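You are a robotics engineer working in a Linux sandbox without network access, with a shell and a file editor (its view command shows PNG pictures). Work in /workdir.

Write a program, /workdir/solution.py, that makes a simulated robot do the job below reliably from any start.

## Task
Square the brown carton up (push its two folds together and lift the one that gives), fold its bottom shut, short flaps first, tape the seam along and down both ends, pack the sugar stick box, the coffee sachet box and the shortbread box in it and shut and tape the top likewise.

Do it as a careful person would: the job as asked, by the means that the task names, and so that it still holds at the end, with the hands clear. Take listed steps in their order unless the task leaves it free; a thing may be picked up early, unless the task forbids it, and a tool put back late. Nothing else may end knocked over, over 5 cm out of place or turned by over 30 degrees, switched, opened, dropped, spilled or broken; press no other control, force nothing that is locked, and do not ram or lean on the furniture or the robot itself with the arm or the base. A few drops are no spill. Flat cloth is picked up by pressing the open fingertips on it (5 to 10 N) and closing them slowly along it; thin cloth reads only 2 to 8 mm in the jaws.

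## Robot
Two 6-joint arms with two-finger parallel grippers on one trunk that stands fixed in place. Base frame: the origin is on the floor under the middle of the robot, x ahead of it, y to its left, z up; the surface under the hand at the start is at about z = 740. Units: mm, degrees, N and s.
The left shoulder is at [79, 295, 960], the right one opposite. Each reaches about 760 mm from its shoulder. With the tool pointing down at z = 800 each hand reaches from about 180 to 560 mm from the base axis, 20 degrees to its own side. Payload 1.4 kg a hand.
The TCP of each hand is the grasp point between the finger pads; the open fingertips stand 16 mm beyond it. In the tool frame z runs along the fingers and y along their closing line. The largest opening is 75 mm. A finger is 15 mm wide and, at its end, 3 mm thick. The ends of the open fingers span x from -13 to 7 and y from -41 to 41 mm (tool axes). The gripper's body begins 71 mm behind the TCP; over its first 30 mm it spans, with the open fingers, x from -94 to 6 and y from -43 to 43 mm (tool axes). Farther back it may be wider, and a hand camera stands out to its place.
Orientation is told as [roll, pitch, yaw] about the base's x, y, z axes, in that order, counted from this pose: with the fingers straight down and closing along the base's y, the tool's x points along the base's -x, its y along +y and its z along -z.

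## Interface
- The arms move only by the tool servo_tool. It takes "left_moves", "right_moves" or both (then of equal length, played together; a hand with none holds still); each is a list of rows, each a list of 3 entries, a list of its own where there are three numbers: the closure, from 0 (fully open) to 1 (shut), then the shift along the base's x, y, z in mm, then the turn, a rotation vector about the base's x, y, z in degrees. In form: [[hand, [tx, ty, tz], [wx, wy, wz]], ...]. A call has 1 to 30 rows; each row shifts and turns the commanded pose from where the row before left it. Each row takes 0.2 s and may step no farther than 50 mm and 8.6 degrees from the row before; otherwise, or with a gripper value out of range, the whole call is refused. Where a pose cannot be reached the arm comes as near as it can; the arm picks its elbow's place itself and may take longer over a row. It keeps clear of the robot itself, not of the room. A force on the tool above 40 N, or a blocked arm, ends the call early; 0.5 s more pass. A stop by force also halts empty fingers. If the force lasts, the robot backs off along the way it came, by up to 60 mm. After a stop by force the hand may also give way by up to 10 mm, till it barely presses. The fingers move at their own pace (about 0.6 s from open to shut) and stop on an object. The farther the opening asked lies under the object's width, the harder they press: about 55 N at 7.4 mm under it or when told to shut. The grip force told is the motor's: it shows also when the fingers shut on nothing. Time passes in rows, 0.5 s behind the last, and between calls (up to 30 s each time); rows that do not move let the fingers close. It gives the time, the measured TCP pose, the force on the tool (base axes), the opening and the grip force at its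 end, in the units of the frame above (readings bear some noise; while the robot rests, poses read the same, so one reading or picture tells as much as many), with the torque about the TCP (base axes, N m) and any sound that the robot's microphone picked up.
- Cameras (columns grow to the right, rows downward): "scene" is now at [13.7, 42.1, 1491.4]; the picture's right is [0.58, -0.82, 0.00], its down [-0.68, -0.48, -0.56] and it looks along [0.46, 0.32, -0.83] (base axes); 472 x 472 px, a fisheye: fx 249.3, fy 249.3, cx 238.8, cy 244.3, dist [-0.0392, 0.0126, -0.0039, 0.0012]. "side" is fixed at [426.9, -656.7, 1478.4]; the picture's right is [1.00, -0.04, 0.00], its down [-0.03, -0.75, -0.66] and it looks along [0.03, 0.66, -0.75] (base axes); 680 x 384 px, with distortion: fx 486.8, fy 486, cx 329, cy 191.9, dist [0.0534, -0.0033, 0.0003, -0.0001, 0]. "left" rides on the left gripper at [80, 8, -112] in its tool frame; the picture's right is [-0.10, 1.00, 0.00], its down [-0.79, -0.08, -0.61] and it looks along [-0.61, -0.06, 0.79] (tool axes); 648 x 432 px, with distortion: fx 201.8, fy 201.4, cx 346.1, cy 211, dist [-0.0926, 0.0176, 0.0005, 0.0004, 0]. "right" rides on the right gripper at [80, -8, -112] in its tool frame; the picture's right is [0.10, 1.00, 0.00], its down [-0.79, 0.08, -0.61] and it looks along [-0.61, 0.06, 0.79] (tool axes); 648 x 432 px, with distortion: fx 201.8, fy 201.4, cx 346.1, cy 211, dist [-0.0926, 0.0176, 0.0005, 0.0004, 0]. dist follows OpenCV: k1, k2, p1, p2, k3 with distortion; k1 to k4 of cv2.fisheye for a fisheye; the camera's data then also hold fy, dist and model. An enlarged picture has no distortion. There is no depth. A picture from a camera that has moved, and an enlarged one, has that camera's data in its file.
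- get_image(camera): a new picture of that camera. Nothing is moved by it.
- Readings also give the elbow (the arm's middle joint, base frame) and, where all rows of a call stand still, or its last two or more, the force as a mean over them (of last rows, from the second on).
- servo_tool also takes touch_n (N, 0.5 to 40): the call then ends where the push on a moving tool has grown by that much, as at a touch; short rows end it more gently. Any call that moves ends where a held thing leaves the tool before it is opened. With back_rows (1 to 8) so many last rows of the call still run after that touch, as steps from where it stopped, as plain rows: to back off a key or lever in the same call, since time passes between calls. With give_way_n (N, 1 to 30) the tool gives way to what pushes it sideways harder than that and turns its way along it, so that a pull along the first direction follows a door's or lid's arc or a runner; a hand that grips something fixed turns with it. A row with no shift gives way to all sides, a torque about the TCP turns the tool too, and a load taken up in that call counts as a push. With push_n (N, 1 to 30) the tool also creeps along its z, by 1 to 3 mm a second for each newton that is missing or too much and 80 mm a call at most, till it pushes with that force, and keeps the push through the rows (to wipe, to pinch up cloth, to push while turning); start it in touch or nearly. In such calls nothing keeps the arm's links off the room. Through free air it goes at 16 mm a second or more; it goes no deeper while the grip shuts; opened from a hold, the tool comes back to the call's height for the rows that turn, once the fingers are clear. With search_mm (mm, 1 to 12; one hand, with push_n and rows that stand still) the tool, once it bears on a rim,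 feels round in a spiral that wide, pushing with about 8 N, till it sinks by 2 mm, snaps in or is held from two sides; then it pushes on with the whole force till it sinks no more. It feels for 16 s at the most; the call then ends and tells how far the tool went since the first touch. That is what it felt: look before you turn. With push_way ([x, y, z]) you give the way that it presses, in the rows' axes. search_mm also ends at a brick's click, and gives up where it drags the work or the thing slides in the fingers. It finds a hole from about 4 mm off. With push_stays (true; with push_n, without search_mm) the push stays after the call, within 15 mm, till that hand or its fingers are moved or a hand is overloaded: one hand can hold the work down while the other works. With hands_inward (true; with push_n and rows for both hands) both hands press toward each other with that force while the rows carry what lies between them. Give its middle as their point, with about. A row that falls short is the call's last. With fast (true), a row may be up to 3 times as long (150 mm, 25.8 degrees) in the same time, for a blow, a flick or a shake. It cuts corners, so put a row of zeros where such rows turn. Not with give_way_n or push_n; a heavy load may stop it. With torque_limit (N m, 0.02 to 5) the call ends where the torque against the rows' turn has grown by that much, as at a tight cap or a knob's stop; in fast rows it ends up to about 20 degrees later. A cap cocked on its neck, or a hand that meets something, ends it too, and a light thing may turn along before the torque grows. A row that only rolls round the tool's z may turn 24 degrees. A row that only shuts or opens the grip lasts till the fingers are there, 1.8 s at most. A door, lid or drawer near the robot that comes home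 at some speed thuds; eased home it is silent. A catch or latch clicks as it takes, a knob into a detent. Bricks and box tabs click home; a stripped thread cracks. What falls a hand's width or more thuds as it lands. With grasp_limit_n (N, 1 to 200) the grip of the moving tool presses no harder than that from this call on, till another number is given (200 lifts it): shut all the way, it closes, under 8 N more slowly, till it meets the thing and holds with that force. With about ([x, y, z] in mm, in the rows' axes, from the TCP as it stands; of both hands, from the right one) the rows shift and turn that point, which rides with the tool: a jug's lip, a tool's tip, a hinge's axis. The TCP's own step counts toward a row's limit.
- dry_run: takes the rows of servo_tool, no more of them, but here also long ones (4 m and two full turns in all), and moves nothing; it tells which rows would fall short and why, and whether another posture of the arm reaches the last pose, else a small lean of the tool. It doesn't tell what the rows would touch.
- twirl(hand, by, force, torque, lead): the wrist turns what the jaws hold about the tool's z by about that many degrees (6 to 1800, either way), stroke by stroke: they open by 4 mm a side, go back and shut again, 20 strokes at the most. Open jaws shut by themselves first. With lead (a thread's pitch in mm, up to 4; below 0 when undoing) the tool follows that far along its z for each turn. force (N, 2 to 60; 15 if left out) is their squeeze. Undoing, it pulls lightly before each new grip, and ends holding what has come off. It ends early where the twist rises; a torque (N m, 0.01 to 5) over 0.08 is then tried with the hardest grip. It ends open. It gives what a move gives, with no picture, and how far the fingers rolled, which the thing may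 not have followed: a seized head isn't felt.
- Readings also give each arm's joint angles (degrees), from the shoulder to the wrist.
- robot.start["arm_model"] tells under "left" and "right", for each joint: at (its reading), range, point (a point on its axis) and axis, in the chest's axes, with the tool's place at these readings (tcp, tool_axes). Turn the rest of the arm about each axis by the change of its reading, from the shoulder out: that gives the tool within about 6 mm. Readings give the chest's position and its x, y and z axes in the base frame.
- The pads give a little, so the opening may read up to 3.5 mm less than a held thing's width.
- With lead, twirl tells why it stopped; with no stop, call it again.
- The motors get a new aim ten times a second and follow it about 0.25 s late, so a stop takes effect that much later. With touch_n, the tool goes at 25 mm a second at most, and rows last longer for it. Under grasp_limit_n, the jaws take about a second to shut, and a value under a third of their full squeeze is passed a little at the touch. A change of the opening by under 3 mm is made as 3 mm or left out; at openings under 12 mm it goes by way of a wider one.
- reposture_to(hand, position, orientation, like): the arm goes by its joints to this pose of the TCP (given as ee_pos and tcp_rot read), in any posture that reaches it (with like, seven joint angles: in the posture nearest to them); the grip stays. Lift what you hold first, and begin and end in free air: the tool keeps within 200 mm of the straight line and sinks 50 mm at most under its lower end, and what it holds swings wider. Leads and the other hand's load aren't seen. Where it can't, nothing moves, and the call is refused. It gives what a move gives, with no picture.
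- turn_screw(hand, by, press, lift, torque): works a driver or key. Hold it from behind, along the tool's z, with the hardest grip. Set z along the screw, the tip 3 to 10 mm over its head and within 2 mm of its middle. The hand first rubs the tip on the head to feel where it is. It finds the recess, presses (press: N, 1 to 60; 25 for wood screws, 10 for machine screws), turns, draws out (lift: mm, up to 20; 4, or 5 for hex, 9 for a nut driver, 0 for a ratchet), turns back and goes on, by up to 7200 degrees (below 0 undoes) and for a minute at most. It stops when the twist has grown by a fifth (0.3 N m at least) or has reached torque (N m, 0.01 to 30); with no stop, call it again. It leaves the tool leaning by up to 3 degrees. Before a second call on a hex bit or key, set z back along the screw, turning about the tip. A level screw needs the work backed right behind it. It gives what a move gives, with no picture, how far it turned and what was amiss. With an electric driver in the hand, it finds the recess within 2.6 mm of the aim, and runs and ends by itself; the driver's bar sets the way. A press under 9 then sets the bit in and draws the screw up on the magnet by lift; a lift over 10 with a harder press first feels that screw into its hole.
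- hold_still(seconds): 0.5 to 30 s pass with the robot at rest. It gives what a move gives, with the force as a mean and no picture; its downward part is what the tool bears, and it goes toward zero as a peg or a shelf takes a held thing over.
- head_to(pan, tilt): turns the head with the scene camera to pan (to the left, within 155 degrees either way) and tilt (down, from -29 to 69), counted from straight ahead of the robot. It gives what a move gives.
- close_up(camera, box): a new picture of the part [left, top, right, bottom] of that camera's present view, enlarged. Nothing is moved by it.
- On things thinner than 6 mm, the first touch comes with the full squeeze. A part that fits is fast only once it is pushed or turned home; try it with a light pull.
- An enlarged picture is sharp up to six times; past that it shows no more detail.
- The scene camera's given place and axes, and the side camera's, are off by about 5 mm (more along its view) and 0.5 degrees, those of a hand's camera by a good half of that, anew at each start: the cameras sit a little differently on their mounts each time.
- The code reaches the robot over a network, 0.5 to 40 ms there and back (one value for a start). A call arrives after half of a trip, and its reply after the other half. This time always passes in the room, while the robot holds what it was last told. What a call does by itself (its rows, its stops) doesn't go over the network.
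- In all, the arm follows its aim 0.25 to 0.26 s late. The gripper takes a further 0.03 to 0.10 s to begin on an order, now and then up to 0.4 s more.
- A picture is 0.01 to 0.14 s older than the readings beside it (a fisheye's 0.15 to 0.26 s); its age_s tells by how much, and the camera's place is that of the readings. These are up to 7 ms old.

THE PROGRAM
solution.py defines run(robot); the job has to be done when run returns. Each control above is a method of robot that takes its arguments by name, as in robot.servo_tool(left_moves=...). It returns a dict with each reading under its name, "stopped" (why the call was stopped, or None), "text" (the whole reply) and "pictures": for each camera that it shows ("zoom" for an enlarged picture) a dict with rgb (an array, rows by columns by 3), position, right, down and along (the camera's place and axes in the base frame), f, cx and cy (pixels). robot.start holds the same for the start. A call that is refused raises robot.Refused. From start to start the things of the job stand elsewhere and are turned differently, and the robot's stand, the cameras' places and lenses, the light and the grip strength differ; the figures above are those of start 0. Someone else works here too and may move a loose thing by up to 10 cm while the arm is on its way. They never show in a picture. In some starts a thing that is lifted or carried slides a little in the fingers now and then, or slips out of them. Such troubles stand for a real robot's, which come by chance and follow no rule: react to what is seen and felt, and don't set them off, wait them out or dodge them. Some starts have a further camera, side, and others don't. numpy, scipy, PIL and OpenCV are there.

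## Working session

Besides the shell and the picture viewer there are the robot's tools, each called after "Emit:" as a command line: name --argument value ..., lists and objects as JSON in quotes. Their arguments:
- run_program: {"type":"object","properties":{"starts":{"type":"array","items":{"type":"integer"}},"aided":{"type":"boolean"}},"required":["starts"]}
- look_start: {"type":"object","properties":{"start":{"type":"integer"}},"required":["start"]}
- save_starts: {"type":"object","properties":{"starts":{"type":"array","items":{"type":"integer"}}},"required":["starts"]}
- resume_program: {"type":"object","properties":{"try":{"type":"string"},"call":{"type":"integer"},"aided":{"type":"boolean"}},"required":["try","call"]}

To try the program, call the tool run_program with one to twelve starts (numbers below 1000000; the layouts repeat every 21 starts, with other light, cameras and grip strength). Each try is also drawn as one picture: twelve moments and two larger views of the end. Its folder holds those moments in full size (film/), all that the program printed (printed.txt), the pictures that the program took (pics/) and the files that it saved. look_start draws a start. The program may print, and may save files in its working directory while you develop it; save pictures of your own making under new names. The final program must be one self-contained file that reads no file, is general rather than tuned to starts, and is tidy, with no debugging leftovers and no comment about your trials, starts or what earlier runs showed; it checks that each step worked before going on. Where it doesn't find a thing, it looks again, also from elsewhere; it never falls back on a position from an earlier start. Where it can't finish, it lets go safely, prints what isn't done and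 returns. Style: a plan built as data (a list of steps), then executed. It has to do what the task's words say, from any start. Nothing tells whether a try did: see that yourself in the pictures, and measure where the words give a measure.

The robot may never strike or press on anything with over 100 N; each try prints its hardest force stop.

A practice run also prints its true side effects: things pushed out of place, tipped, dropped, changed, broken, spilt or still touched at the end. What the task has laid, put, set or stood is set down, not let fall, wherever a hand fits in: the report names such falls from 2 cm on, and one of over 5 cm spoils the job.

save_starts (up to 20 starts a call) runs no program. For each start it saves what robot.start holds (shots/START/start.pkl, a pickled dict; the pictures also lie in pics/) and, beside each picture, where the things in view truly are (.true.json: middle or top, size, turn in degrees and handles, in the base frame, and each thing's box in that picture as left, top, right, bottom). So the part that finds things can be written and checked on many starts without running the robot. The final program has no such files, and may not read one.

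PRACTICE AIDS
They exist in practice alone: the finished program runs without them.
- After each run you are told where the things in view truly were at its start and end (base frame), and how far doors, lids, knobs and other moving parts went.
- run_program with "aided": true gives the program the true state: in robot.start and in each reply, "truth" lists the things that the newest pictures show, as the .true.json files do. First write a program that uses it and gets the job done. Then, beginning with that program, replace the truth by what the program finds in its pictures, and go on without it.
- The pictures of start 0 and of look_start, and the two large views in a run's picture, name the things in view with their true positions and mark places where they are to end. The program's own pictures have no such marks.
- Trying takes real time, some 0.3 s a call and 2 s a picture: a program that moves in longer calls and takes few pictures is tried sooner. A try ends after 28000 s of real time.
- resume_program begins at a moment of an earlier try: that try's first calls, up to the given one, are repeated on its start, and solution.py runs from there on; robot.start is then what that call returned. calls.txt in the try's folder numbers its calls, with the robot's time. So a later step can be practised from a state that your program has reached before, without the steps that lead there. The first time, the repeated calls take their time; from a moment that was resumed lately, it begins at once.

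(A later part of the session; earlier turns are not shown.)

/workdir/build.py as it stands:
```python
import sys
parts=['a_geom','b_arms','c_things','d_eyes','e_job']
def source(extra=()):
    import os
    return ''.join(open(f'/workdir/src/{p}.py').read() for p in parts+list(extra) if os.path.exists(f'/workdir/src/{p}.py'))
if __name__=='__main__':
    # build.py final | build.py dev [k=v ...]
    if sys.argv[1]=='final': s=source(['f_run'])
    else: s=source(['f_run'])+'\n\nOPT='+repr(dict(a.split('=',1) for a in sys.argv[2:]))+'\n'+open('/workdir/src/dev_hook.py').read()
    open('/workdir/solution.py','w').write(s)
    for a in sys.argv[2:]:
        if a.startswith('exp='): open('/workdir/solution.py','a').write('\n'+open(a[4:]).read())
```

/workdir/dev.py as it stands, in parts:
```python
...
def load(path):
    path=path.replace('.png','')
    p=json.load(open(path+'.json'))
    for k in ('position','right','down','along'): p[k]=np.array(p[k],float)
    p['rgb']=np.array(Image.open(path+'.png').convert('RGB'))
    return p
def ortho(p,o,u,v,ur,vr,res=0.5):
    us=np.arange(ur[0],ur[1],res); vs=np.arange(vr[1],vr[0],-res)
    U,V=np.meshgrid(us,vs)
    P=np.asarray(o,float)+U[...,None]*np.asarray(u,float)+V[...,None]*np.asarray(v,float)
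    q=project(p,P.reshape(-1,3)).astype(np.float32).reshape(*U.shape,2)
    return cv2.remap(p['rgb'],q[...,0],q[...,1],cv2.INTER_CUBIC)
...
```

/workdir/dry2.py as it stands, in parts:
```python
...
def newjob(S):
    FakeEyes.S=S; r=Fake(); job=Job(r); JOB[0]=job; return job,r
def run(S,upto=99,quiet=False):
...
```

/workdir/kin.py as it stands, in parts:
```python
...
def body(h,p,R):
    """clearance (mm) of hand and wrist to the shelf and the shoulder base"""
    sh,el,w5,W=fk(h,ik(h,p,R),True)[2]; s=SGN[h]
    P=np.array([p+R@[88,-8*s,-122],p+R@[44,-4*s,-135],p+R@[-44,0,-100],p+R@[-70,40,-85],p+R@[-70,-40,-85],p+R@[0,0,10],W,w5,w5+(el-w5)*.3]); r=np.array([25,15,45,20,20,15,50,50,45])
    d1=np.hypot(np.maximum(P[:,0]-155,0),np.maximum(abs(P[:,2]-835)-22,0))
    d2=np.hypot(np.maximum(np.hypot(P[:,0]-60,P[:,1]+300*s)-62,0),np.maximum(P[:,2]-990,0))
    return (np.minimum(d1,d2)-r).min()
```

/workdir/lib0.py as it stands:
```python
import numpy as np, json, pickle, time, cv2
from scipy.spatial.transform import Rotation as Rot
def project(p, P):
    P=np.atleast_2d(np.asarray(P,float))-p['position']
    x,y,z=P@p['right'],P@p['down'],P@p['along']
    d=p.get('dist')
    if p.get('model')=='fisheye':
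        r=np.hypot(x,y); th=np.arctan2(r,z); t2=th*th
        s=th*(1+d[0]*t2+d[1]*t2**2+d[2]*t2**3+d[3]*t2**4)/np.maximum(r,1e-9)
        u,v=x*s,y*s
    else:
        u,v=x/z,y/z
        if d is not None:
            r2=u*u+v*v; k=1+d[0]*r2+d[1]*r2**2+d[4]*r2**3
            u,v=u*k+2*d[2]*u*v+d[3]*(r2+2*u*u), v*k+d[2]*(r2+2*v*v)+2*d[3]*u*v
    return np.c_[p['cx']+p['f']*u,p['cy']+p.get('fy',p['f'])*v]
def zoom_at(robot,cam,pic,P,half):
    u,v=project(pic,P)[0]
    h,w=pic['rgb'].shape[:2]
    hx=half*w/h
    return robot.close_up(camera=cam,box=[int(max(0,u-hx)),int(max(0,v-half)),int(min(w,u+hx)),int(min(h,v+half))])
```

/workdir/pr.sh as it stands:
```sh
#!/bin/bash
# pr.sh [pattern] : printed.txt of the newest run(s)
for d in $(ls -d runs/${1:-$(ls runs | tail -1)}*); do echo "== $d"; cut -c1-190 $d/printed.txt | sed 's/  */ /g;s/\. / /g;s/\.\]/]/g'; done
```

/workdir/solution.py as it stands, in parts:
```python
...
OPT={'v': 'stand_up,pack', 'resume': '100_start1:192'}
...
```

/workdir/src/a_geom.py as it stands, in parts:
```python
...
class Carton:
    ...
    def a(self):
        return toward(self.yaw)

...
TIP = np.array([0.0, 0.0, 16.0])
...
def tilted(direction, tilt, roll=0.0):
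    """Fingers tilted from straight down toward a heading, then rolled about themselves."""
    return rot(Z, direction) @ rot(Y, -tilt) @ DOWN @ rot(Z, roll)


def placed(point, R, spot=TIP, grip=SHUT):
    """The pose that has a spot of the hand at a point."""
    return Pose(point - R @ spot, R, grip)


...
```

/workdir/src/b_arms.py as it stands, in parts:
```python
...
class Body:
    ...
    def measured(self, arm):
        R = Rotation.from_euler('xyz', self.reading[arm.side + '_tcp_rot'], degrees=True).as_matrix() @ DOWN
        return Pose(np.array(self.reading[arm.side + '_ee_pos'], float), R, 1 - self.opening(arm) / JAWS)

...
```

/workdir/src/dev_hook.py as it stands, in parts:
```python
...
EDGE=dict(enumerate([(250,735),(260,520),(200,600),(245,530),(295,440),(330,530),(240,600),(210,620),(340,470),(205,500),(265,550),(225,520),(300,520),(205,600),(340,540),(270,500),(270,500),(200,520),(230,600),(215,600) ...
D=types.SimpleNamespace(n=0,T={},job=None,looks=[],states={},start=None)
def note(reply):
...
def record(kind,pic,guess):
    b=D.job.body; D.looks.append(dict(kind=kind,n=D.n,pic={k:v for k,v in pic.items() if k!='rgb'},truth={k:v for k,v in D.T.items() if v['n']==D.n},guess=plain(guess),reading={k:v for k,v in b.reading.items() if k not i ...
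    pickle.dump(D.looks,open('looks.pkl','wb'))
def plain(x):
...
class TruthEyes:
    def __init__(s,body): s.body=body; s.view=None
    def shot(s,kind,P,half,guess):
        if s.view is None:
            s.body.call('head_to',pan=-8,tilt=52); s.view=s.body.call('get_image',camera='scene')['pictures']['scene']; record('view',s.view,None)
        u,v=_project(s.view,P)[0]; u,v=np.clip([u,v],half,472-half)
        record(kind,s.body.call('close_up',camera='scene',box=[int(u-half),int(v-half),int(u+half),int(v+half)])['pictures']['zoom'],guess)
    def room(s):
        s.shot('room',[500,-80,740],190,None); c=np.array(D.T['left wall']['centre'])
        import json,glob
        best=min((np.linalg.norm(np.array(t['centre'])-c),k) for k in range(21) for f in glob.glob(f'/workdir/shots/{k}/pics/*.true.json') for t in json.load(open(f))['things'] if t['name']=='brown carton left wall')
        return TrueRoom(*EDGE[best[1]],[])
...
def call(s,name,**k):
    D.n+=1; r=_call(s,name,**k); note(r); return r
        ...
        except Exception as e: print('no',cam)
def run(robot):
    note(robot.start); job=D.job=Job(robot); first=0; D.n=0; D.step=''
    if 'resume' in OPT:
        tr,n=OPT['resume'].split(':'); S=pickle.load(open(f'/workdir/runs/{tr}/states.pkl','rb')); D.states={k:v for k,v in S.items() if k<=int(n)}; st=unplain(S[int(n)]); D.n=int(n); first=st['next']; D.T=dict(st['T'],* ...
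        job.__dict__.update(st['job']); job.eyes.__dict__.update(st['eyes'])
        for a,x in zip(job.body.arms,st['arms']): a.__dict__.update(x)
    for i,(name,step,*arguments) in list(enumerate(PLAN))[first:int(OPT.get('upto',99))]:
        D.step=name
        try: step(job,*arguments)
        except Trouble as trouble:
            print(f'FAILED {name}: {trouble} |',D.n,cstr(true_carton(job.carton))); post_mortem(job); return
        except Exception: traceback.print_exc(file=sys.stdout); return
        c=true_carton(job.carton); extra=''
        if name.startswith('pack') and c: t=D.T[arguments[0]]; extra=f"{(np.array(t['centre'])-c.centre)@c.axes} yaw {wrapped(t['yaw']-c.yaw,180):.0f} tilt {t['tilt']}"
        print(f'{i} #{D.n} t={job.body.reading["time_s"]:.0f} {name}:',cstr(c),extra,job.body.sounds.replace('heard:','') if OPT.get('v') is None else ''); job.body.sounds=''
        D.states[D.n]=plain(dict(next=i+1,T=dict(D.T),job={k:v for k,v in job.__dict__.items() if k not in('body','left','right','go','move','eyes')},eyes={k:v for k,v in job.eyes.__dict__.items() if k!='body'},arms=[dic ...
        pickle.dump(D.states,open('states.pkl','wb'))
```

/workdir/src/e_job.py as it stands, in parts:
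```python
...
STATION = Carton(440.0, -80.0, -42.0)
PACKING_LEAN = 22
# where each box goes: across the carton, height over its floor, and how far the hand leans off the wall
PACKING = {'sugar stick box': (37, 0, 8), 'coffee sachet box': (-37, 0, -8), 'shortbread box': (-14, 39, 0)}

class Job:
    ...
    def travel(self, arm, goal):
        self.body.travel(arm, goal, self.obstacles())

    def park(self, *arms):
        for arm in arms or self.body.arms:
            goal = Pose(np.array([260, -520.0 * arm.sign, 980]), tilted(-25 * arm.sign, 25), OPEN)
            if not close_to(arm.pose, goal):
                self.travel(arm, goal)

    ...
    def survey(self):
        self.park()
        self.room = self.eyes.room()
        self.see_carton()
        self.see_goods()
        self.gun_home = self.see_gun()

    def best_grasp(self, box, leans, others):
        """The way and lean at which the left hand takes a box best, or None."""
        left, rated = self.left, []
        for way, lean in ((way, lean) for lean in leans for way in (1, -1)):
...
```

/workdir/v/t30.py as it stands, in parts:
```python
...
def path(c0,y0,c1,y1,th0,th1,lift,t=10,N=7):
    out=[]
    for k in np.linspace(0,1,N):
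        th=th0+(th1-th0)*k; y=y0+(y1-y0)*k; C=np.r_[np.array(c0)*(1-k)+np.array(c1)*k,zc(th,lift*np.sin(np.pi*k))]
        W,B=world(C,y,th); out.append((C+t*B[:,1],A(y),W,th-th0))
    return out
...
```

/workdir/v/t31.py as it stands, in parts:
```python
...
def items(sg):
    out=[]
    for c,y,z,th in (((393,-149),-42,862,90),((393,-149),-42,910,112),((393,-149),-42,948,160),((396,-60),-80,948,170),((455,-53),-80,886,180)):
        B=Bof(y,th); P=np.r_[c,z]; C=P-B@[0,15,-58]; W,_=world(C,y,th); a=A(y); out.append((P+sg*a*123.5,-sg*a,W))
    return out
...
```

Emit:
resume_program --try "100_start1" --call 192 --aided true

```text
start 1: the program ran to its end; ended at 903 s after 176 calls; force stops 0; side effects: none; picture: runs/102_start1/film.png
truly, at the start (base frame, mm): brown carton middle [471.0, -60.0, 742.0], turned -88.0 degrees; sugar stick box middle [330.0, 179.0, 758.0], turned 31.0 degrees; brown carton inside top [427.0, -62.0, 828.0], turned -88.0 degrees; coffee sachet box middle [462.0, 197.0, 760.0], turned -97.0 degrees; shortbread box middle [582.0, 190.0, 757.0], turned 12.0 degrees; brown carton left bottom flap middle [380.0, -29.0, 749.0], turned to 0.0 degrees (shut 90.0, open 0.0); brown carton front bottom flap middle [377.0, -64.0, 742.0], turned to 0.0 degrees (shut 90.0, open 0.0); brown carton back bottom flap middle [384.0, -234.0, 752.0], turned to 0.0 degrees (shut 90.0, open 0.0); brown carton left wall middle [470.0, -25.0, 749.0], turned to 2.0 degrees (shut 90.0, open 0.0); brown carton right bottom flap middle [390.0, -269.0, 745.0], turned to -0.0 degrees (shut 90.0, open 0.0); brown carton back wall middle [478.0, -230.0, 752.0], turned to 178.0 degrees (shut 90.0, open 0.0); brown carton left top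 flap middle [559.0, -21.0, 749.0], turned to 0.0 degrees (shut 90.0, open 0.0); brown carton right wall middle [480.0, -265.0, 745.0], turned to 2.0 degrees (shut 90.0, open 0.0); brown carton front top flap middle [565.0, -56.0, 742.0], turned to 0.0 degrees (shut 90.0, open 0.0); brown carton back top flap middle [572.0, -226.0, 752.0], turned to 0.0 degrees (shut 90.0, open 0.0); brown carton right top flap middle [570.0, -261.0, 745.0], turned to -0.0 degrees (shut 90.0, open 0.0)
truly, at the end (base frame, mm): brown carton middle [502.0, -20.0, 792.0], turned -42.0 degrees; sugar stick box middle [511.0, -85.0, 765.0], turned -45.0 degrees; coffee sachet box middle [446.0, -151.0, 767.0], turned 137.0 degrees; shortbread box middle [477.0, -119.0, 795.0], turned -44.0 degrees; red tape gun middle [611.0, -480.0, 769.0], turned 22.0 degrees; brown carton back wall middle [386.0, -149.0, 792.0], turned to 90.0 degrees (shut 90.0, open 0.0)
truly, parts that move: brown carton left bottom flap turns from 90 (shut) to 0 (open) degrees: 0 at the start, 0 to 91.4 on the way, 89.7 at the end; brown carton front bottom flap turns from 90 (shut) to 0 (open) degrees: 0 at the start, 0 to 90.1 on the way, 90 at the end; brown carton back bottom flap turns from 90 (shut) to 0 (open) degrees: 0 at the start, 0 to 90.1 on the way, 90 at the end; brown carton left wall turns from 90 (shut) to 0 (open) degrees: 2 at the start, 2 to 90.2 on the way, 90 at the end; brown carton right bottom flap turns from 90 (shut) to 0 (open) degrees: -0 at the start, -0 to 89.8 on the way, 89.7 at the end; brown carton back wall turns from 90 (shut) to 0 (open) degrees: 178 at the start, 89.8 to 178 on the way, 90 at the end; brown carton left top flap turns from 90 (shut) to 0 (open) degrees: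 0 at the start, 0 to 153 on the way, 93.2 at the end; brown carton right wall turns from 90 (shut) to 0 (open) degrees: 2 at the start, 2 to 90.2 on the way, 90 at the end
 209 take_box (439,-80) yaw -43  el[-1.  0.  1.]  
   210 take_box (439,-80) yaw -43  el[ 0.  0. -1.]  
   213 pack (439,-80) yaw -43  el[-0.  1.  6.]  
   214 pack (439,-80) yaw -43  el[-2. -3.  8.]  
   215 settle (439,-80) yaw -43  el[-1. -3.  3.]  
   216 set_box_d (439,-80) yaw -43  el[-0. -2. 10.]  
   217 set_box_d (439,-80) yaw -43  el[-0. -0. -4.]  
   218 pack (439,-80) yaw -43  el[ 3.  1. -5.]  
14 #219 t=541 pack the sugar stick box: (439,-80) yaw -43  [ 50.2  38.6 -27.8] yaw -1 tilt 0 
   221 approach (439,-80) yaw -43  el[-1.  3. -0.]  
   223 take_box (439,-80) yaw -43  el[-0.  1.  2.]  
   224 take_box (439,-80) yaw -43  el[-0.  1.  1.]  
   225 take_box (439,-80) yaw -43  el[2. 1. 0.]  
   228 pack (439,-80) yaw -43  el[ 0. -3. 10.]  
   229 pack (439,-80) yaw -43  el[3. 0. 8.]  
   230 settle (439,-80) yaw -43  el[4. 1. 6.]  
   231 settle (439,-80) yaw -43  el[3. 2. 0.]  
   232 settle (439,-80) yaw -43  el[ 4. -1.  5.]  
   233 set_box_d (439,-80) yaw -43  el[ 1. -1. 10.]  
   234 set_box_d (435,-83) yaw -42  el[-0.  2. -5.]  
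   235 pack (435,-83) yaw -42  el[-0. -1. -5.]  
15 #236 t=582 pack the coffee sachet box: (435,-83) yaw -42  [ 44.7 -40.5 -25.8] yaw -2 tilt 0 
   238 approach (435,-83) yaw -42  el[-3.  2.  2.]  
   240 take_box (435,-83) yaw -42  el[0. 0. 3.]  
   241 take_box (435,-83) yaw -42  el[0. 2. 2.]  
   242 take_box (435,-83) yaw -42  el[ 1. -0. -2.]  
   245 pack (435,-83) yaw -42  el[-3. -0.  5.]  
   246 pack (435,-83) yaw -42  el[0. 2. 5.]  
   247 settle (435,-83) yaw -42  el[ 2. -0.  8.]  
   248 settle (435,-83) yaw -42  el[ 1.  1. -1.]  
   249 settle (435,-83) yaw -42  el[ 3. -1.  6.]  
   250 set_box_d (435,-83) yaw -42  el[ 2. -0.  9.]  
   251 set_box_d (435,-83) yaw -42  el[ 2. -0. -4.]  
   252 pack (435,-83) yaw -42  el[ 0.  0. -5.]  
16 #253 t=622 pack the shortbread box: (435,-83) yaw -42  [48.  -3.8  8.2] yaw -2 tilt 42 
17 #281 t=684 fold the left top flap: (437,-84) yaw -40 l93 r21  
18 #300 t=729 fold the right top flap: (444,-84) yaw -42 l93 r87 f52  
19 #316 t=779 fold the long top flaps: (444,-85) yaw -42 l93 r90 f90 b90  
    roller true-read (u,n,z) [ 7.4 19.3  2.6] turn [ 4.  -3.3  1.6] true [ 90.3 -26.5  13.1]
20 #330 t=812 take the tape gun again: (444,-85) yaw -42 l93 r90 f89 b90  
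21 #355 t=867 tape the top: (444,-85) yaw -42 l93 r90 f90 b90  
22 #360 t=887 lay the tape gun down: (444,-85) yaw -42 l93 r90 f90 b90  
23 #368 t=903 put the tape gun back: (444,-85) yaw -42 l93 r90 f90 b90
```

View /workdir/runs/102_start1/film.png

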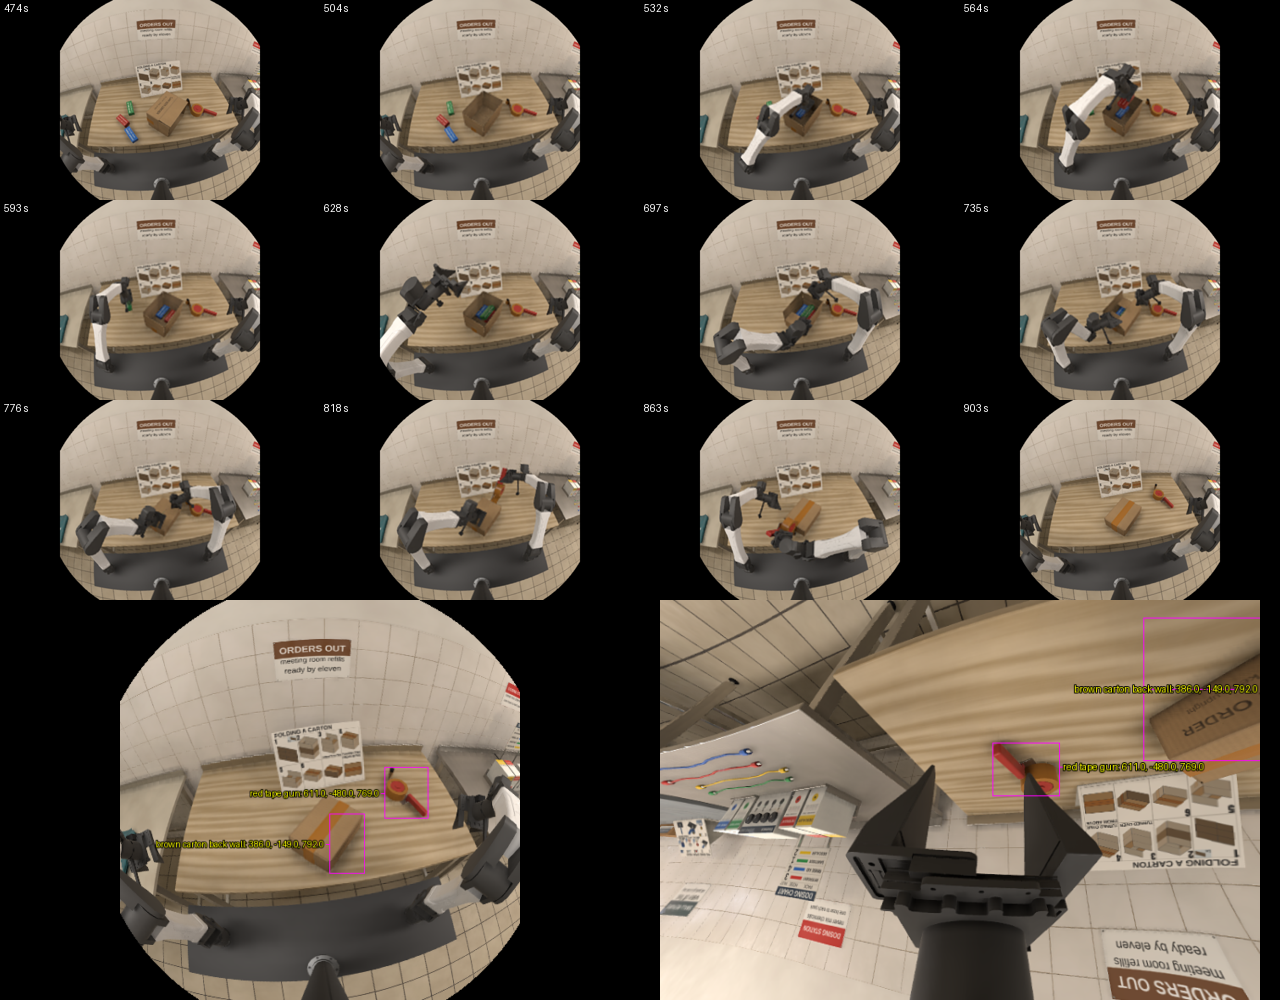

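```bash
cd /workdir && ./pr.sh | head -22; python3 - <<'E'
import pickle,glob
L=pickle.load(open('/workdir/runs/102_start1/looks.pkl','rb')); F=sorted(glob.glob('/workdir/runs/102_start1/pics/*.png'))
print(len(L),len(F))
for l,f in zip(L,F): print(l['kind'],l['n'],l['step'],f.split('/')[-1])
E
```

```text
== runs/102_start1
 196 approach (466,-81) yaw -43 tip 90 el[-0 -4 3] 
 198 take_flap (466,-81) yaw -43 tip 90 el[-0 -1 4] 
 199 shut_on_f (464,-81) yaw -43 tip 89 b2 el[-0 -1 2] 
 200 stand_up (443,-74) yaw -43 tip 6 b-2 el[-1 2 -0] 
 201 stand_up (439,-80) yaw -43 b2 el[-1 0 3] 
 202 leave_fla (439,-80) yaw -43 el[ 2 -3 0] 
13 #204 t=504 stand it upright: (439,-80) yaw -43 
 206 approach (439,-80) yaw -43 el[ 1 -2 1] 
 208 take_box (439,-80) yaw -43 el[-0 -0 3] 
 209 take_box (439,-80) yaw -43 el[-1 0 1] 
 210 take_box (439,-80) yaw -43 el[ 0 0 -1] 
 213 pack (439,-80) yaw -43 el[-0 1 6] 
 214 pack (439,-80) yaw -43 el[-2 -3 8] 
 215 settle (439,-80) yaw -43 el[-1 -3 3] 
 216 set_box_d (439,-80) yaw -43 el[-0 -2 10] 
 217 set_box_d (439,-80) yaw -43 el[-0 -0 -4] 
 218 pack (439,-80) yaw -43 el[ 3 1 -5] 
14 #219 t=541 pack the sugar stick box: (439,-80) yaw -43 [ 50.2 38.6 -27.8] yaw -1 tilt 0 
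 221 approach (439,-80) yaw -43 el[-1 3 -0] 
 223 take_box (439,-80) yaw -43 el[-0 1 2] 
 224 take_box (439,-80) yaw -43 el[-0 1 1] 
21 22
carton 193 stand it upright 231_zoom.png
carton 194 stand it upright 232_zoom.png
carton 197 stand it upright 233_zoom.png
carton 204 stand it upright 236_zoom.png
goods 205 pack the sugar stick box 244_zoom.png
goods 207 pack the sugar stick box 245_zoom.png
carton 211 pack the sugar stick box 247_zoom.png
goods 220 pack the coffee sachet box 251_zoom.png
goods 222 pack the coffee sachet box 261_zoom.png
carton 226 pack the coffee sachet box 263_zoom.png
goods 237 pack the shortbread box 267_zoom.png
goods 239 pack the shortbread box 279_zoom.png
carton 243 pack the shortbread box 281_zoom.png
carton 254 fold the left top flap 286_zoom.png
carton 257 fold the left top flap 297_zoom.png
gun 317 take the tape gun again 301_zoom.png
gun 319 take the tape gun again 365_zoom.png
carton 328 take the tape gun again 367_zoom.png
roller 329 take the tape gun again 376_zoom.png
gun 361 put the tape gun back 377_zoom.png
gun 363 put the tape gun back 411_zoom.png
```

```bash
cd /workdir
cat > v/t55.py <<'E'
import sys; sys.path.insert(0,'/workdir')
from dev import *
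ims=[]
for s in range(21):
    p=load(f'shots/{s}/pics/000_scene'); im=ortho(p,[0,0,740],[0,-1,0],[1,0,0],(-800,900),(120,1000),5.4); cv2.putText(im,str(s),(3,14),0,.5,(255,255,0)); ims.append(im)
ims+= [ims[0]*0]*4
Image.fromarray(np.vstack([np.hstack(ims[i:i+5]) for i in range(0,25,5)])).save('v/a.png')
E
python3 v/t55.py
```

```text
(no output)
```

View /workdir/v/a.png

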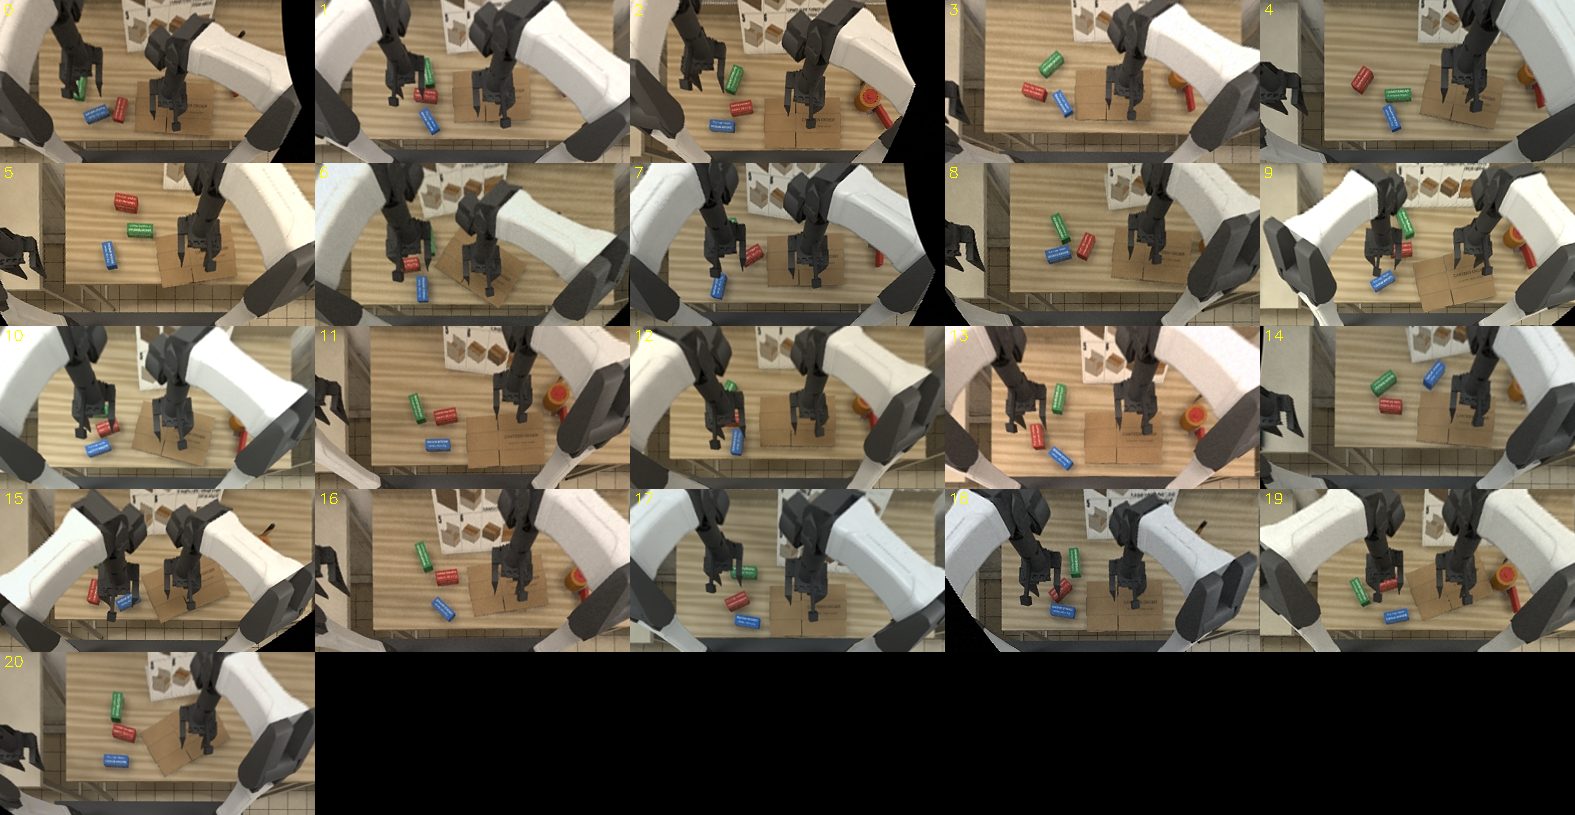

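```bash
cd /workdir && python3 - <<'E'
s=open('src/e_job.py').read()
s=s.replace("'coffee sachet box': (-37, 0, -8), 'shortbread box': (-14, 39, 0)}","'coffee sachet box': (-33, 0, -7), 'shortbread box': (-30, 40, -4)}")
s=s.replace('''        self.park()
        self.room = self.eyes.room()
''','''        self.park()
        self.eyes.face_table()
        for poses in SHOWING:
            for arm in self.body.arms:
                self.travel(arm, placed(np.array(poses[arm.side]), tilted(80 * arm.sign, 52)))
            self.eyes.see_fingertips()
        self.park()
        self.room = self.eyes.room()
''')
s=s.replace("PACKING_LEAN = 22","""# where the fingertips are shown to the head camera
SHOWING = [{'left': (450, 170, 830), 'right': (450, -330, 840)}, {'left': (360, 60, 980), 'right': (420, -190, 970)}]
PACKING_LEAN = 22""")
open('src/e_job.py','w').write(s)
s=open('src/dev_hook.py').read()
s=s.replace("D=types.SimpleNamespace(","""import builtins
LOG=open('log.txt','w')
def print(*a,**k): builtins.print(*a,file=LOG,flush=True)
D=types.SimpleNamespace(""")
s=s.replace("pic={k:v for k,v in pic.items() if k!='rgb'},","pic={k:v for k,v in pic.items() if k!='rgb'},png=cv2.imencode('.png',pic['rgb'])[1],")
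s=s.replace("""step=D.step))
    pickle.dump(D.looks,open('looks.pkl','wb'))""","""step=D.step))""")
s=s.replace('''    def shot(s,kind,P,half,guess):
        if s.view is None:
            s.body.call('head_to',pan=-8,tilt=52); s.view=s.body.call('get_image',camera='scene')['pictures']['scene']; record('view',s.view,None)
''','''    def face_table(s):
        s.body.call('head_to',pan=-8,tilt=52); s.view=s.body.call('get_image',camera='scene')['pictures']['scene']; record('view',s.view,None)
    def see_fingertips(s):
        for a in s.body.arms: m=s.body.measured(a); s.shot('tip '+a.side,m.p+m.R@TIP,39,None)
    def shot(s,kind,P,half,guess):
''')
s=s.replace("def run(robot):\n","""def run(robot):
    try: run1(robot)
    finally:
        pickle.dump(D.looks,open('looks.pkl','wb')); LOG.close(); L=open('log.txt').read().split('\\n')
        builtins.print(*[l[:150] for l in L if l[:1] in 'FT!' and l][-4:],'|',*[l[:60] for l in L if l[:1].isdigit()][-1:],'| stops',sum(l.startswith('  stop') for l in L))
def run1(robot):
""")
s=s.replace("traceback.print_exc(file=sys.stdout)","traceback.print_exc(file=LOG)")
s=s.replace("job.body.sounds.replace('heard:','') if OPT.get('v') is None else ''","job.body.sounds.replace('heard:','').replace(', ',' ') if 'tape_seam' not in OPT.get('v','') else ''")
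open('src/dev_hook.py','w').write(s)
s=open('dry2.py').read()
s=s.replace("FakeEyes.S=S;","FakeEyes.S=S;")
open('dry2.py','w').write(s)
E
cat > pr.sh <<'E'
#!/bin/bash
# pr.sh [prefix] : log of the newest run(s)
for d in $(ls -d runs/${1:-$(ls runs | tail -1)}*); do echo "== $d"; cut -c1-190 $d/log.txt | sed 's/  */ /g;s/\. / /g;s/\.\]/]/g;s/\[ /[/g'; done
E
python3 dry2.py 2 1 3 5 q; python3 build.py dev v=tape_seam,pack,push_flap,square_up,stand_up,slide_carton,drag_nearer,carry_aside,lay_down
```

```text
    carry coffee sachet box [462. 197.] -> [460. 250.] 45
    carry sugar stick box [438. 166.] -> [395. 200.] 45
    carry shortbread box [648. 229.] -> [595. 225.] -45
    drag shortbread box [615.  42.] -> [521.2  95.5]
    carry shortbread box [521.2  95.5] -> [580. 100.] -45
    drag coffee sachet box [754. 114.] -> [666.5 204.2]
    carry coffee sachet box [666.5 204.2] -> [580. 300.] 0
    drag_nearer:828<tidy_goods:841 err(105, 'left') 
Traceback (most recent call last):
  File "/workdir/dry2.py", line 114, in <module>
    for S in sys.argv[2:]: run(int(S),int(sys.argv[1]),len(sys.argv)>3)
                               ~~~^^^
ValueError: invalid literal for int() with base 10: 'q'
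```

Emit:
run_program --starts '[0,5,6,10]' --aided true

```text
start 0: the program ran to its end; ended at 178 s after 87 calls; force stops 0; side effects: none; picture: runs/103_start0/film.png
truly, at the start (base frame, mm): brown carton middle [418.0, -45.0, 742.0], turned -94.0 degrees; sugar stick box middle [376.0, 278.0, 758.0], turned -68.0 degrees; brown carton inside top [373.0, -42.0, 828.0], turned -94.0 degrees; coffee sachet box middle [395.0, 153.0, 760.0], turned -14.0 degrees; shortbread box middle [524.0, 367.0, 757.0], turned -8.0 degrees; brown carton left bottom flap middle [330.0, -4.0, 749.0], turned to 0.0 degrees (shut 90.0, open 0.0); brown carton front bottom flap middle [324.0, -39.0, 742.0], turned to 0.0 degrees (shut 90.0, open 0.0); brown carton left wall middle [420.0, -10.0, 749.0], turned to 2.0 degrees (shut 90.0, open 0.0); brown carton back bottom flap middle [313.0, -208.0, 752.0], turned to 0.0 degrees (shut 90.0, open 0.0); brown carton right bottom flap middle [315.0, -244.0, 745.0], turned to -0.0 degrees (shut 90.0, open 0.0); brown carton back wall middle [407.0, -214.0, 752.0], turned to 178.0 degrees (shut 90.0, open 0.0); brown carton left top flap middle [510.0, -15.0, 749.0], turned to 0.0 degrees (shut 90.0, open 0.0); brown carton right wall middle [405.0, -249.0, 745.0], turned to 2.0 degrees (shut 90.0, open 0.0); brown carton front top flap middle [511.0, -51.0, 742.0], turned to 0.0 degrees (shut 90.0, open 0.0); brown carton back top flap middle [500.0, -220.0, 752.0], turned to 0.0 degrees (shut 90.0, open 0.0); brown carton right top flap middle [494.0, -255.0, 745.0], turned to -0.0 degrees (shut 90.0, open 0.0)
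truly, at the end (base frame, mm): brown carton middle [400.0, -17.0, 742.0], turned -90.0 degrees; sugar stick box middle [376.0, 278.0, 758.0], turned -68.0 degrees; brown carton inside top [355.0, -17.0, 828.0], turned -90.0 degrees; coffee sachet box middle [500.0, 197.0, 760.0], turned -38.0 degrees; shortbread box middle [524.0, 367.0, 757.0], turned -8.0 degrees; brown carton right bottom flap middle [310.0, -134.0, 828.0], turned to -0.0 degrees (shut 90.0, open 0.0); brown carton left bottom flap middle [309.0, 110.0, 828.0], turned to 0.0 degrees (shut 90.0, open 0.0); brown carton right wall middle [400.0, -133.0, 829.0], turned to 93.7 degrees (shut 90.0, open 0.0); brown carton left wall middle [399.0, 110.0, 828.0], turned to 93.7 degrees (shut 90.0, open 0.0); red tape gun middle [614.0, -422.0, 769.0], turned 4.0 degrees
truly, parts that move: brown carton left bottom flap turns from 90 (shut) to 0 (open) degrees: 0 at the start, 0 to 0 on the way, 0 at the end; brown carton front bottom flap turns from 90 (shut) to 0 (open) degrees: 0 at the start, 0 to 0.4 on the way, 0.4 at the end; brown carton left wall turns from 90 (shut) to 0 (open) degrees: 2 at the start, 2 to 135 on the way, 93.7 at the end; brown carton back bottom flap turns from 90 (shut) to 0 (open) degrees: 0 at the start, 0 to 0 on the way, 0 at the end; brown carton right bottom flap turns from 90 (shut) to 0 (open) degrees: -0 at the start, -0 to -0 on the way, -0 at the end; brown carton back wall turns from 90 (shut) to 0 (open) degrees: 178 at the start, 45 to 178 on the way, 86.2 at the end; brown carton left top flap turns from 90 (shut) to 0 (open) degrees: 0 at the start, 0 to 2.5 on the way, 1.3 at the end; brown carton right wall turns from 90 (shut) to 0 (open) degrees: 2 at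 the start, 2 to 135 on the way, 93.7 at the end
FAILED stand it bottom up: the left hand cannot reach [239.  84. 930.] | 83 (400,-12) yaw -89 tip 90 al 94  | 3 #81 t=178 square the carton up: (400,-12) yaw -89 tip 90 a | stops 0

start 5: the program ran to its end; ended at 30 s after 16 calls; force stops 0; side effects: none; picture: runs/103_start5/film.png
truly, at the start (base frame, mm): brown carton middle [473.0, -170.0, 742.0], turned -81.0 degrees; sugar stick box middle [483.0, 202.0, 758.0], turned -169.0 degrees; brown carton inside top [429.0, -177.0, 828.0], turned -81.0 degrees; coffee sachet box middle [754.0, 114.0, 760.0], turned 80.0 degrees; shortbread box middle [615.0, 42.0, 757.0], turned 88.0 degrees; brown carton left bottom flap middle [379.0, -149.0, 749.0], turned to 0.0 degrees (shut 90.0, open 0.0); brown carton front bottom flap middle [381.0, -184.0, 742.0], turned to 0.0 degrees (shut 90.0, open 0.0); brown carton left wall middle [468.0, -136.0, 749.0], turned to 2.0 degrees (shut 90.0, open 0.0); brown carton back bottom flap middle [406.0, -352.0, 752.0], turned to 0.0 degrees (shut 90.0, open 0.0); brown carton back wall middle [499.0, -338.0, 752.0], turned to 178.0 degrees (shut 90.0, open 0.0); brown carton left top flap middle [557.0, -122.0, 749.0], turned to 0.0 degrees (shut 90.0, open 0.0); brown carton front top flap middle [566.0, -157.0, 742.0], turned to 0.0 degrees (shut 90.0, open 0.0); brown carton back top flap middle [591.0, -325.0, 752.0], turned to 0.0 degrees (shut 90.0, open 0.0)
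truly, at the end (base frame, mm): brown carton middle [473.0, -170.0, 742.0], turned -81.0 degrees; sugar stick box middle [483.0, 202.0, 758.0], turned -169.0 degrees; brown carton inside top [429.0, -177.0, 828.0], turned -81.0 degrees; coffee sachet box middle [754.0, 114.0, 760.0], turned 80.0 degrees; shortbread box middle [615.0, 42.0, 757.0], turned 88.0 degrees; brown carton right bottom flap middle [415.0, -386.0, 745.0], turned to -0.0 degrees (shut 90.0, open 0.0); brown carton back bottom flap middle [406.0, -352.0, 752.0], turned to 0.0 degrees (shut 90.0, open 0.0); brown carton back wall middle [499.0, -338.0, 752.0], turned to 178.0 degrees (shut 90.0, open 0.0); brown carton front bottom flap middle [381.0, -184.0, 742.0], turned to 0.0 degrees (shut 90.0, open 0.0); brown carton back top flap middle [591.0, -325.0, 752.0], turned to 0.0 degrees (shut 90.0, open 0.0); brown carton left bottom flap middle [379.0, -149.0, 749.0], turned to 0.0 degrees (shut 90.0, open 0.0)
truly, parts that move: brown carton left bottom flap turns from 90 (shut) to 0 (open) degrees: 0 at the start, 0 to 0 on the way, 0 at the end; brown carton front bottom flap turns from 90 (shut) to 0 (open) degrees: 0 at the start, 0 to 0 on the way, 0 at the end; brown carton left wall turns from 90 (shut) to 0 (open) degrees: 2 at the start, 2 to 2 on the way, 2 at the end; brown carton back bottom flap turns from 90 (shut) to 0 (open) degrees: 0 at the start, 0 to 0 on the way, 0 at the end; brown carton back wall turns from 90 (shut) to 0 (open) degrees: 178 at the start, 178 to 178 on the way, 178 at the end; brown carton left top flap turns from 90 (shut) to 0 (open) degrees: 0 at the start, 0 to 0 on the way, 0 at the end; brown carton front top flap turns from 90 (shut) to 0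 (open) degrees: 0 at the start, 0 to 0 on the way, 0 at the end; brown carton back top flap turns from 90 (shut) to 0 (open) degrees: 0 at the start, 0 to 0 on the way, 0 at the end
Traceback (most recent call last): | | stops 0

start 6: the program ran to its end; ended at 310 s after 137 calls; force stops 0; side effects: none; picture: runs/103_start6/film.png
truly, at the start (base frame, mm): sugar stick box middle [317.0, 215.0, 758.0], turned -178.0 degrees; brown carton inside top [455.0, 9.0, 828.0], turned -123.0 degrees; coffee sachet box middle [440.0, 288.0, 760.0], turned -81.0 degrees; shortbread box middle [564.0, 182.0, 757.0], turned 5.0 degrees; brown carton back bottom flap middle [321.0, -106.0, 752.0], turned to 0.0 degrees (shut 90.0, open 0.0); brown carton right bottom flap middle [305.0, -138.0, 745.0], turned to -0.0 degrees (shut 90.0, open 0.0); brown carton back wall middle [400.0, -157.0, 752.0], turned to 178.0 degrees (shut 90.0, open 0.0); brown carton front bottom flap middle [414.0, 36.0, 742.0], turned to 0.0 degrees (shut 90.0, open 0.0); brown carton right wall middle [381.0, -187.0, 745.0], turned to 2.0 degrees (shut 90.0, open 0.0); brown carton left bottom flap middle [436.0, 64.0, 749.0], turned to 0.0 degrees (shut 90.0, open 0.0); brown carton left wall middle [512.0, 14.0, 749.0], turned to 2.0 degrees (shut 90.0, open 0.0); brown carton back top flap middle [478.0, -209.0, 752.0], turned to 0.0 degrees (shut 90.0, open 0.0); brown carton right top flap middle [456.0, -236.0, 745.0], turned to -0.0 degrees (shut 90.0, open 0.0); brown carton front top flap middle [571.0, -66.0, 742.0], turned to 0.0 degrees (shut 90.0, open 0.0); brown carton left top flap middle [587.0, -35.0, 749.0], turned to 0.0 degrees (shut 90.0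, open 0.0)
truly, at the end (base frame, mm): brown carton middle [415.0, -100.0, 876.0], turned -43.0 degrees; sugar stick box middle [317.0, 215.0, 758.0], turned -178.0 degrees; brown carton inside top [474.0, -37.0, 921.0], turned -43.0 degrees; coffee sachet box middle [440.0, 288.0, 760.0], turned -81.0 degrees; shortbread box middle [564.0, 183.0, 757.0], turned 5.0 degrees; brown carton left bottom flap middle [418.0, 14.0, 920.0], turned to 94.7 degrees (shut 90.0, open 0.0); brown carton back bottom flap middle [539.0, 23.0, 970.0], turned to -1.1 degrees (shut 90.0, open 0.0); brown carton front bottom flap middle [428.0, -86.0, 966.0], turned to 26.0 degrees (shut 90.0, open 0.0); brown carton left wall middle [388.0, 44.0, 876.0], turned to 87.7 degrees (shut 90.0, open 0.0); brown carton front top flap middle [414.0, -101.0, 783.0], turned to -1.2 degrees (shut 90.0, open 0.0); brown carton right bottom flap middle [536.0, -92.0, 931.0], turned to 80.0 degrees (shut 90.0, open 0.0); brown carton right wall middle [566.0, -122.0, 876.0], turned to 87.7 degrees (shut 90.0, open 0.0); brown carton back wall middle [539.0, 22.0, 876.0], turned to 92.3 degrees (shut 90.0, open 0.0); brown carton right top flap middle [566.0, -123.0, 787.0], turned to -0.0 degrees (shut 90.0, open 0.0); brown carton left top flap middle [389.0, 44.0, 787.0], turned to 1.2 degrees (shut 90.0, open 0.0); brown carton back top flap middle [538.0, 21.0, 783.0], turned to 1.3 degrees (shut 90.0, open 0.0)
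truly, parts that move: brown carton back bottom flap turns from 90 (shut) to 0 (open) degrees: 0 at the start, -2.9 to 0.3 on the way, -1.1 at the end; brown carton right bottom flap turns from 90 (shut) to 0 (open) degrees: -0 at the start, -0 to 109.4 on the way, 80 at the end; brown carton back wall turns from 90 (shut) to 0 (open) degrees: 178 at the start, 45 to 178 on the way, 92.3 at the end; brown carton front bottom flap turns from 90 (shut) to 0 (open) degrees: 0 at the start, -1.1 to 51.7 on the way, 26 at the end; brown carton right wall turns from 90 (shut) to 0 (open) degrees: 2 at the start, 2 to 135 on the way, 87.7 at the end; brown carton left bottom flap turns from 90 (shut) to 0 (open) degrees: 0 at the start, 0 to 155.4 on the way, 94.7 at the end; brown carton left wall turns from 90 (shut) to 0 (open) degrees: 2 at the start, 2 to 135 on the way, 87.7 at the end; brown carton back top flap turns from 90 (shut) to 0 (open) degrees: 0 at the start, -2 to 3.5 on the way, 1.3 at the end
FAILED fold the long bottom flaps: the left hand has not got the flap (jaws at 0.0 mm) | 133 (477,-39) yaw -43 l95 r80 f26 | 7 #126 t=291 fold the right bottom flap: (448,-94) yaw -42 t | stops 0

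start 10: the program ran to its end; ended at 33 s after 16 calls; force stops 0; side effects: none; picture: runs/103_start10/film.png
truly, at the start (base frame, mm): brown carton middle [451.0, -59.0, 742.0], turned -104.0 degrees; sugar stick box middle [338.0, 262.0, 758.0], turned 109.0 degrees; brown carton inside top [408.0, -48.0, 828.0], turned -104.0 degrees; coffee sachet box middle [448.0, 211.0, 760.0], turned -69.0 degrees; shortbread box middle [539.0, 277.0, 757.0], turned -91.0 degrees; brown carton front bottom flap middle [360.0, -36.0, 742.0], turned to 0.0 degrees (shut 90.0, open 0.0); brown carton back bottom flap middle [319.0, -201.0, 752.0], turned to 0.0 degrees (shut 90.0, open 0.0); brown carton left bottom flap middle [372.0, -3.0, 749.0], turned to 0.0 degrees (shut 90.0, open 0.0); brown carton back wall middle [410.0, -223.0, 752.0], turned to 178.0 degrees (shut 90.0, open 0.0); brown carton left wall middle [460.0, -24.0, 749.0], turned to 2.0 degrees (shut 90.0, open 0.0); brown carton front top flap middle [542.0, -81.0, 742.0], turned to 0.0 degrees (shut 90.0, open 0.0); brown carton left top flap middle [547.0, -46.0, 749.0], turned to 0.0 degrees (shut 90.0, open 0.0); brown carton back top flap middle [501.0, -246.0, 752.0], turned to 0.0 degrees (shut 90.0, open 0.0)
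truly, at the end (base frame, mm): brown carton middle [451.0, -59.0, 742.0], turned -104.0 degrees; sugar stick box middle [338.0, 262.0, 758.0], turned 109.0 degrees; brown carton inside top [408.0, -48.0, 828.0], turned -104.0 degrees; coffee sachet box middle [448.0, 211.0, 760.0], turned -69.0 degrees; shortbread box middle [539.0, 277.0, 757.0], turned -91.0 degrees; red tape gun middle [459.0, -502.0, 769.0], turned -10.0 degrees; brown carton right bottom flap middle [315.0, -236.0, 745.0], turned to -0.0 degrees (shut 90.0, open 0.0); brown carton right wall middle [402.0, -258.0, 745.0], turned to 2.0 degrees (shut 90.0, open 0.0); brown carton back bottom flap middle [319.0, -201.0, 752.0], turned to 0.0 degrees (shut 90.0, open 0.0); brown carton back wall middle [410.0, -223.0, 752.0], turned to 178.0 degrees (shut 90.0, open 0.0); brown carton right top flap middle [489.0, -279.0, 745.0], turned to -0.0 degrees (shut 90.0, open 0.0); brown carton back top flap middle [501.0, -246.0, 752.0], turned to 0.0 degrees (shut 90.0, open 0.0)
truly, parts that move: brown carton front bottom flap turns from 90 (shut) to 0 (open) degrees: 0 at the start, 0 to 0 on the way, 0 at the end; brown carton back bottom flap turns from 90 (shut) to 0 (open) degrees: 0 at the start, 0 to 0 on the way, 0 at the end; brown carton left bottom flap turns from 90 (shut) to 0 (open) degrees: 0 at the start, 0 to 0 on the way, 0 at the end; brown carton back wall turns from 90 (shut) to 0 (open) degrees: 178 at the start, 178 to 178 on the way, 178 at the end; brown carton left wall turns from 90 (shut) to 0 (open) degrees: 2 at the start, 2 to 2 on the way, 2 at the end; brown carton front top flap turns from 90 (shut) to 0 (open) degrees: 0 at the start, 0 to 0 on the way, 0 at the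 end; brown carton left top flap turns from 90 (shut) to 0 (open) degrees: 0 at the start, 0 to 0 on the way, 0 at the end; brown carton back top flap turns from 90 (shut) to 0 (open) degrees: 0 at the start, 0 to 0 on the way, 0 at the end
Traceback (most recent call last): | | stops 0
```

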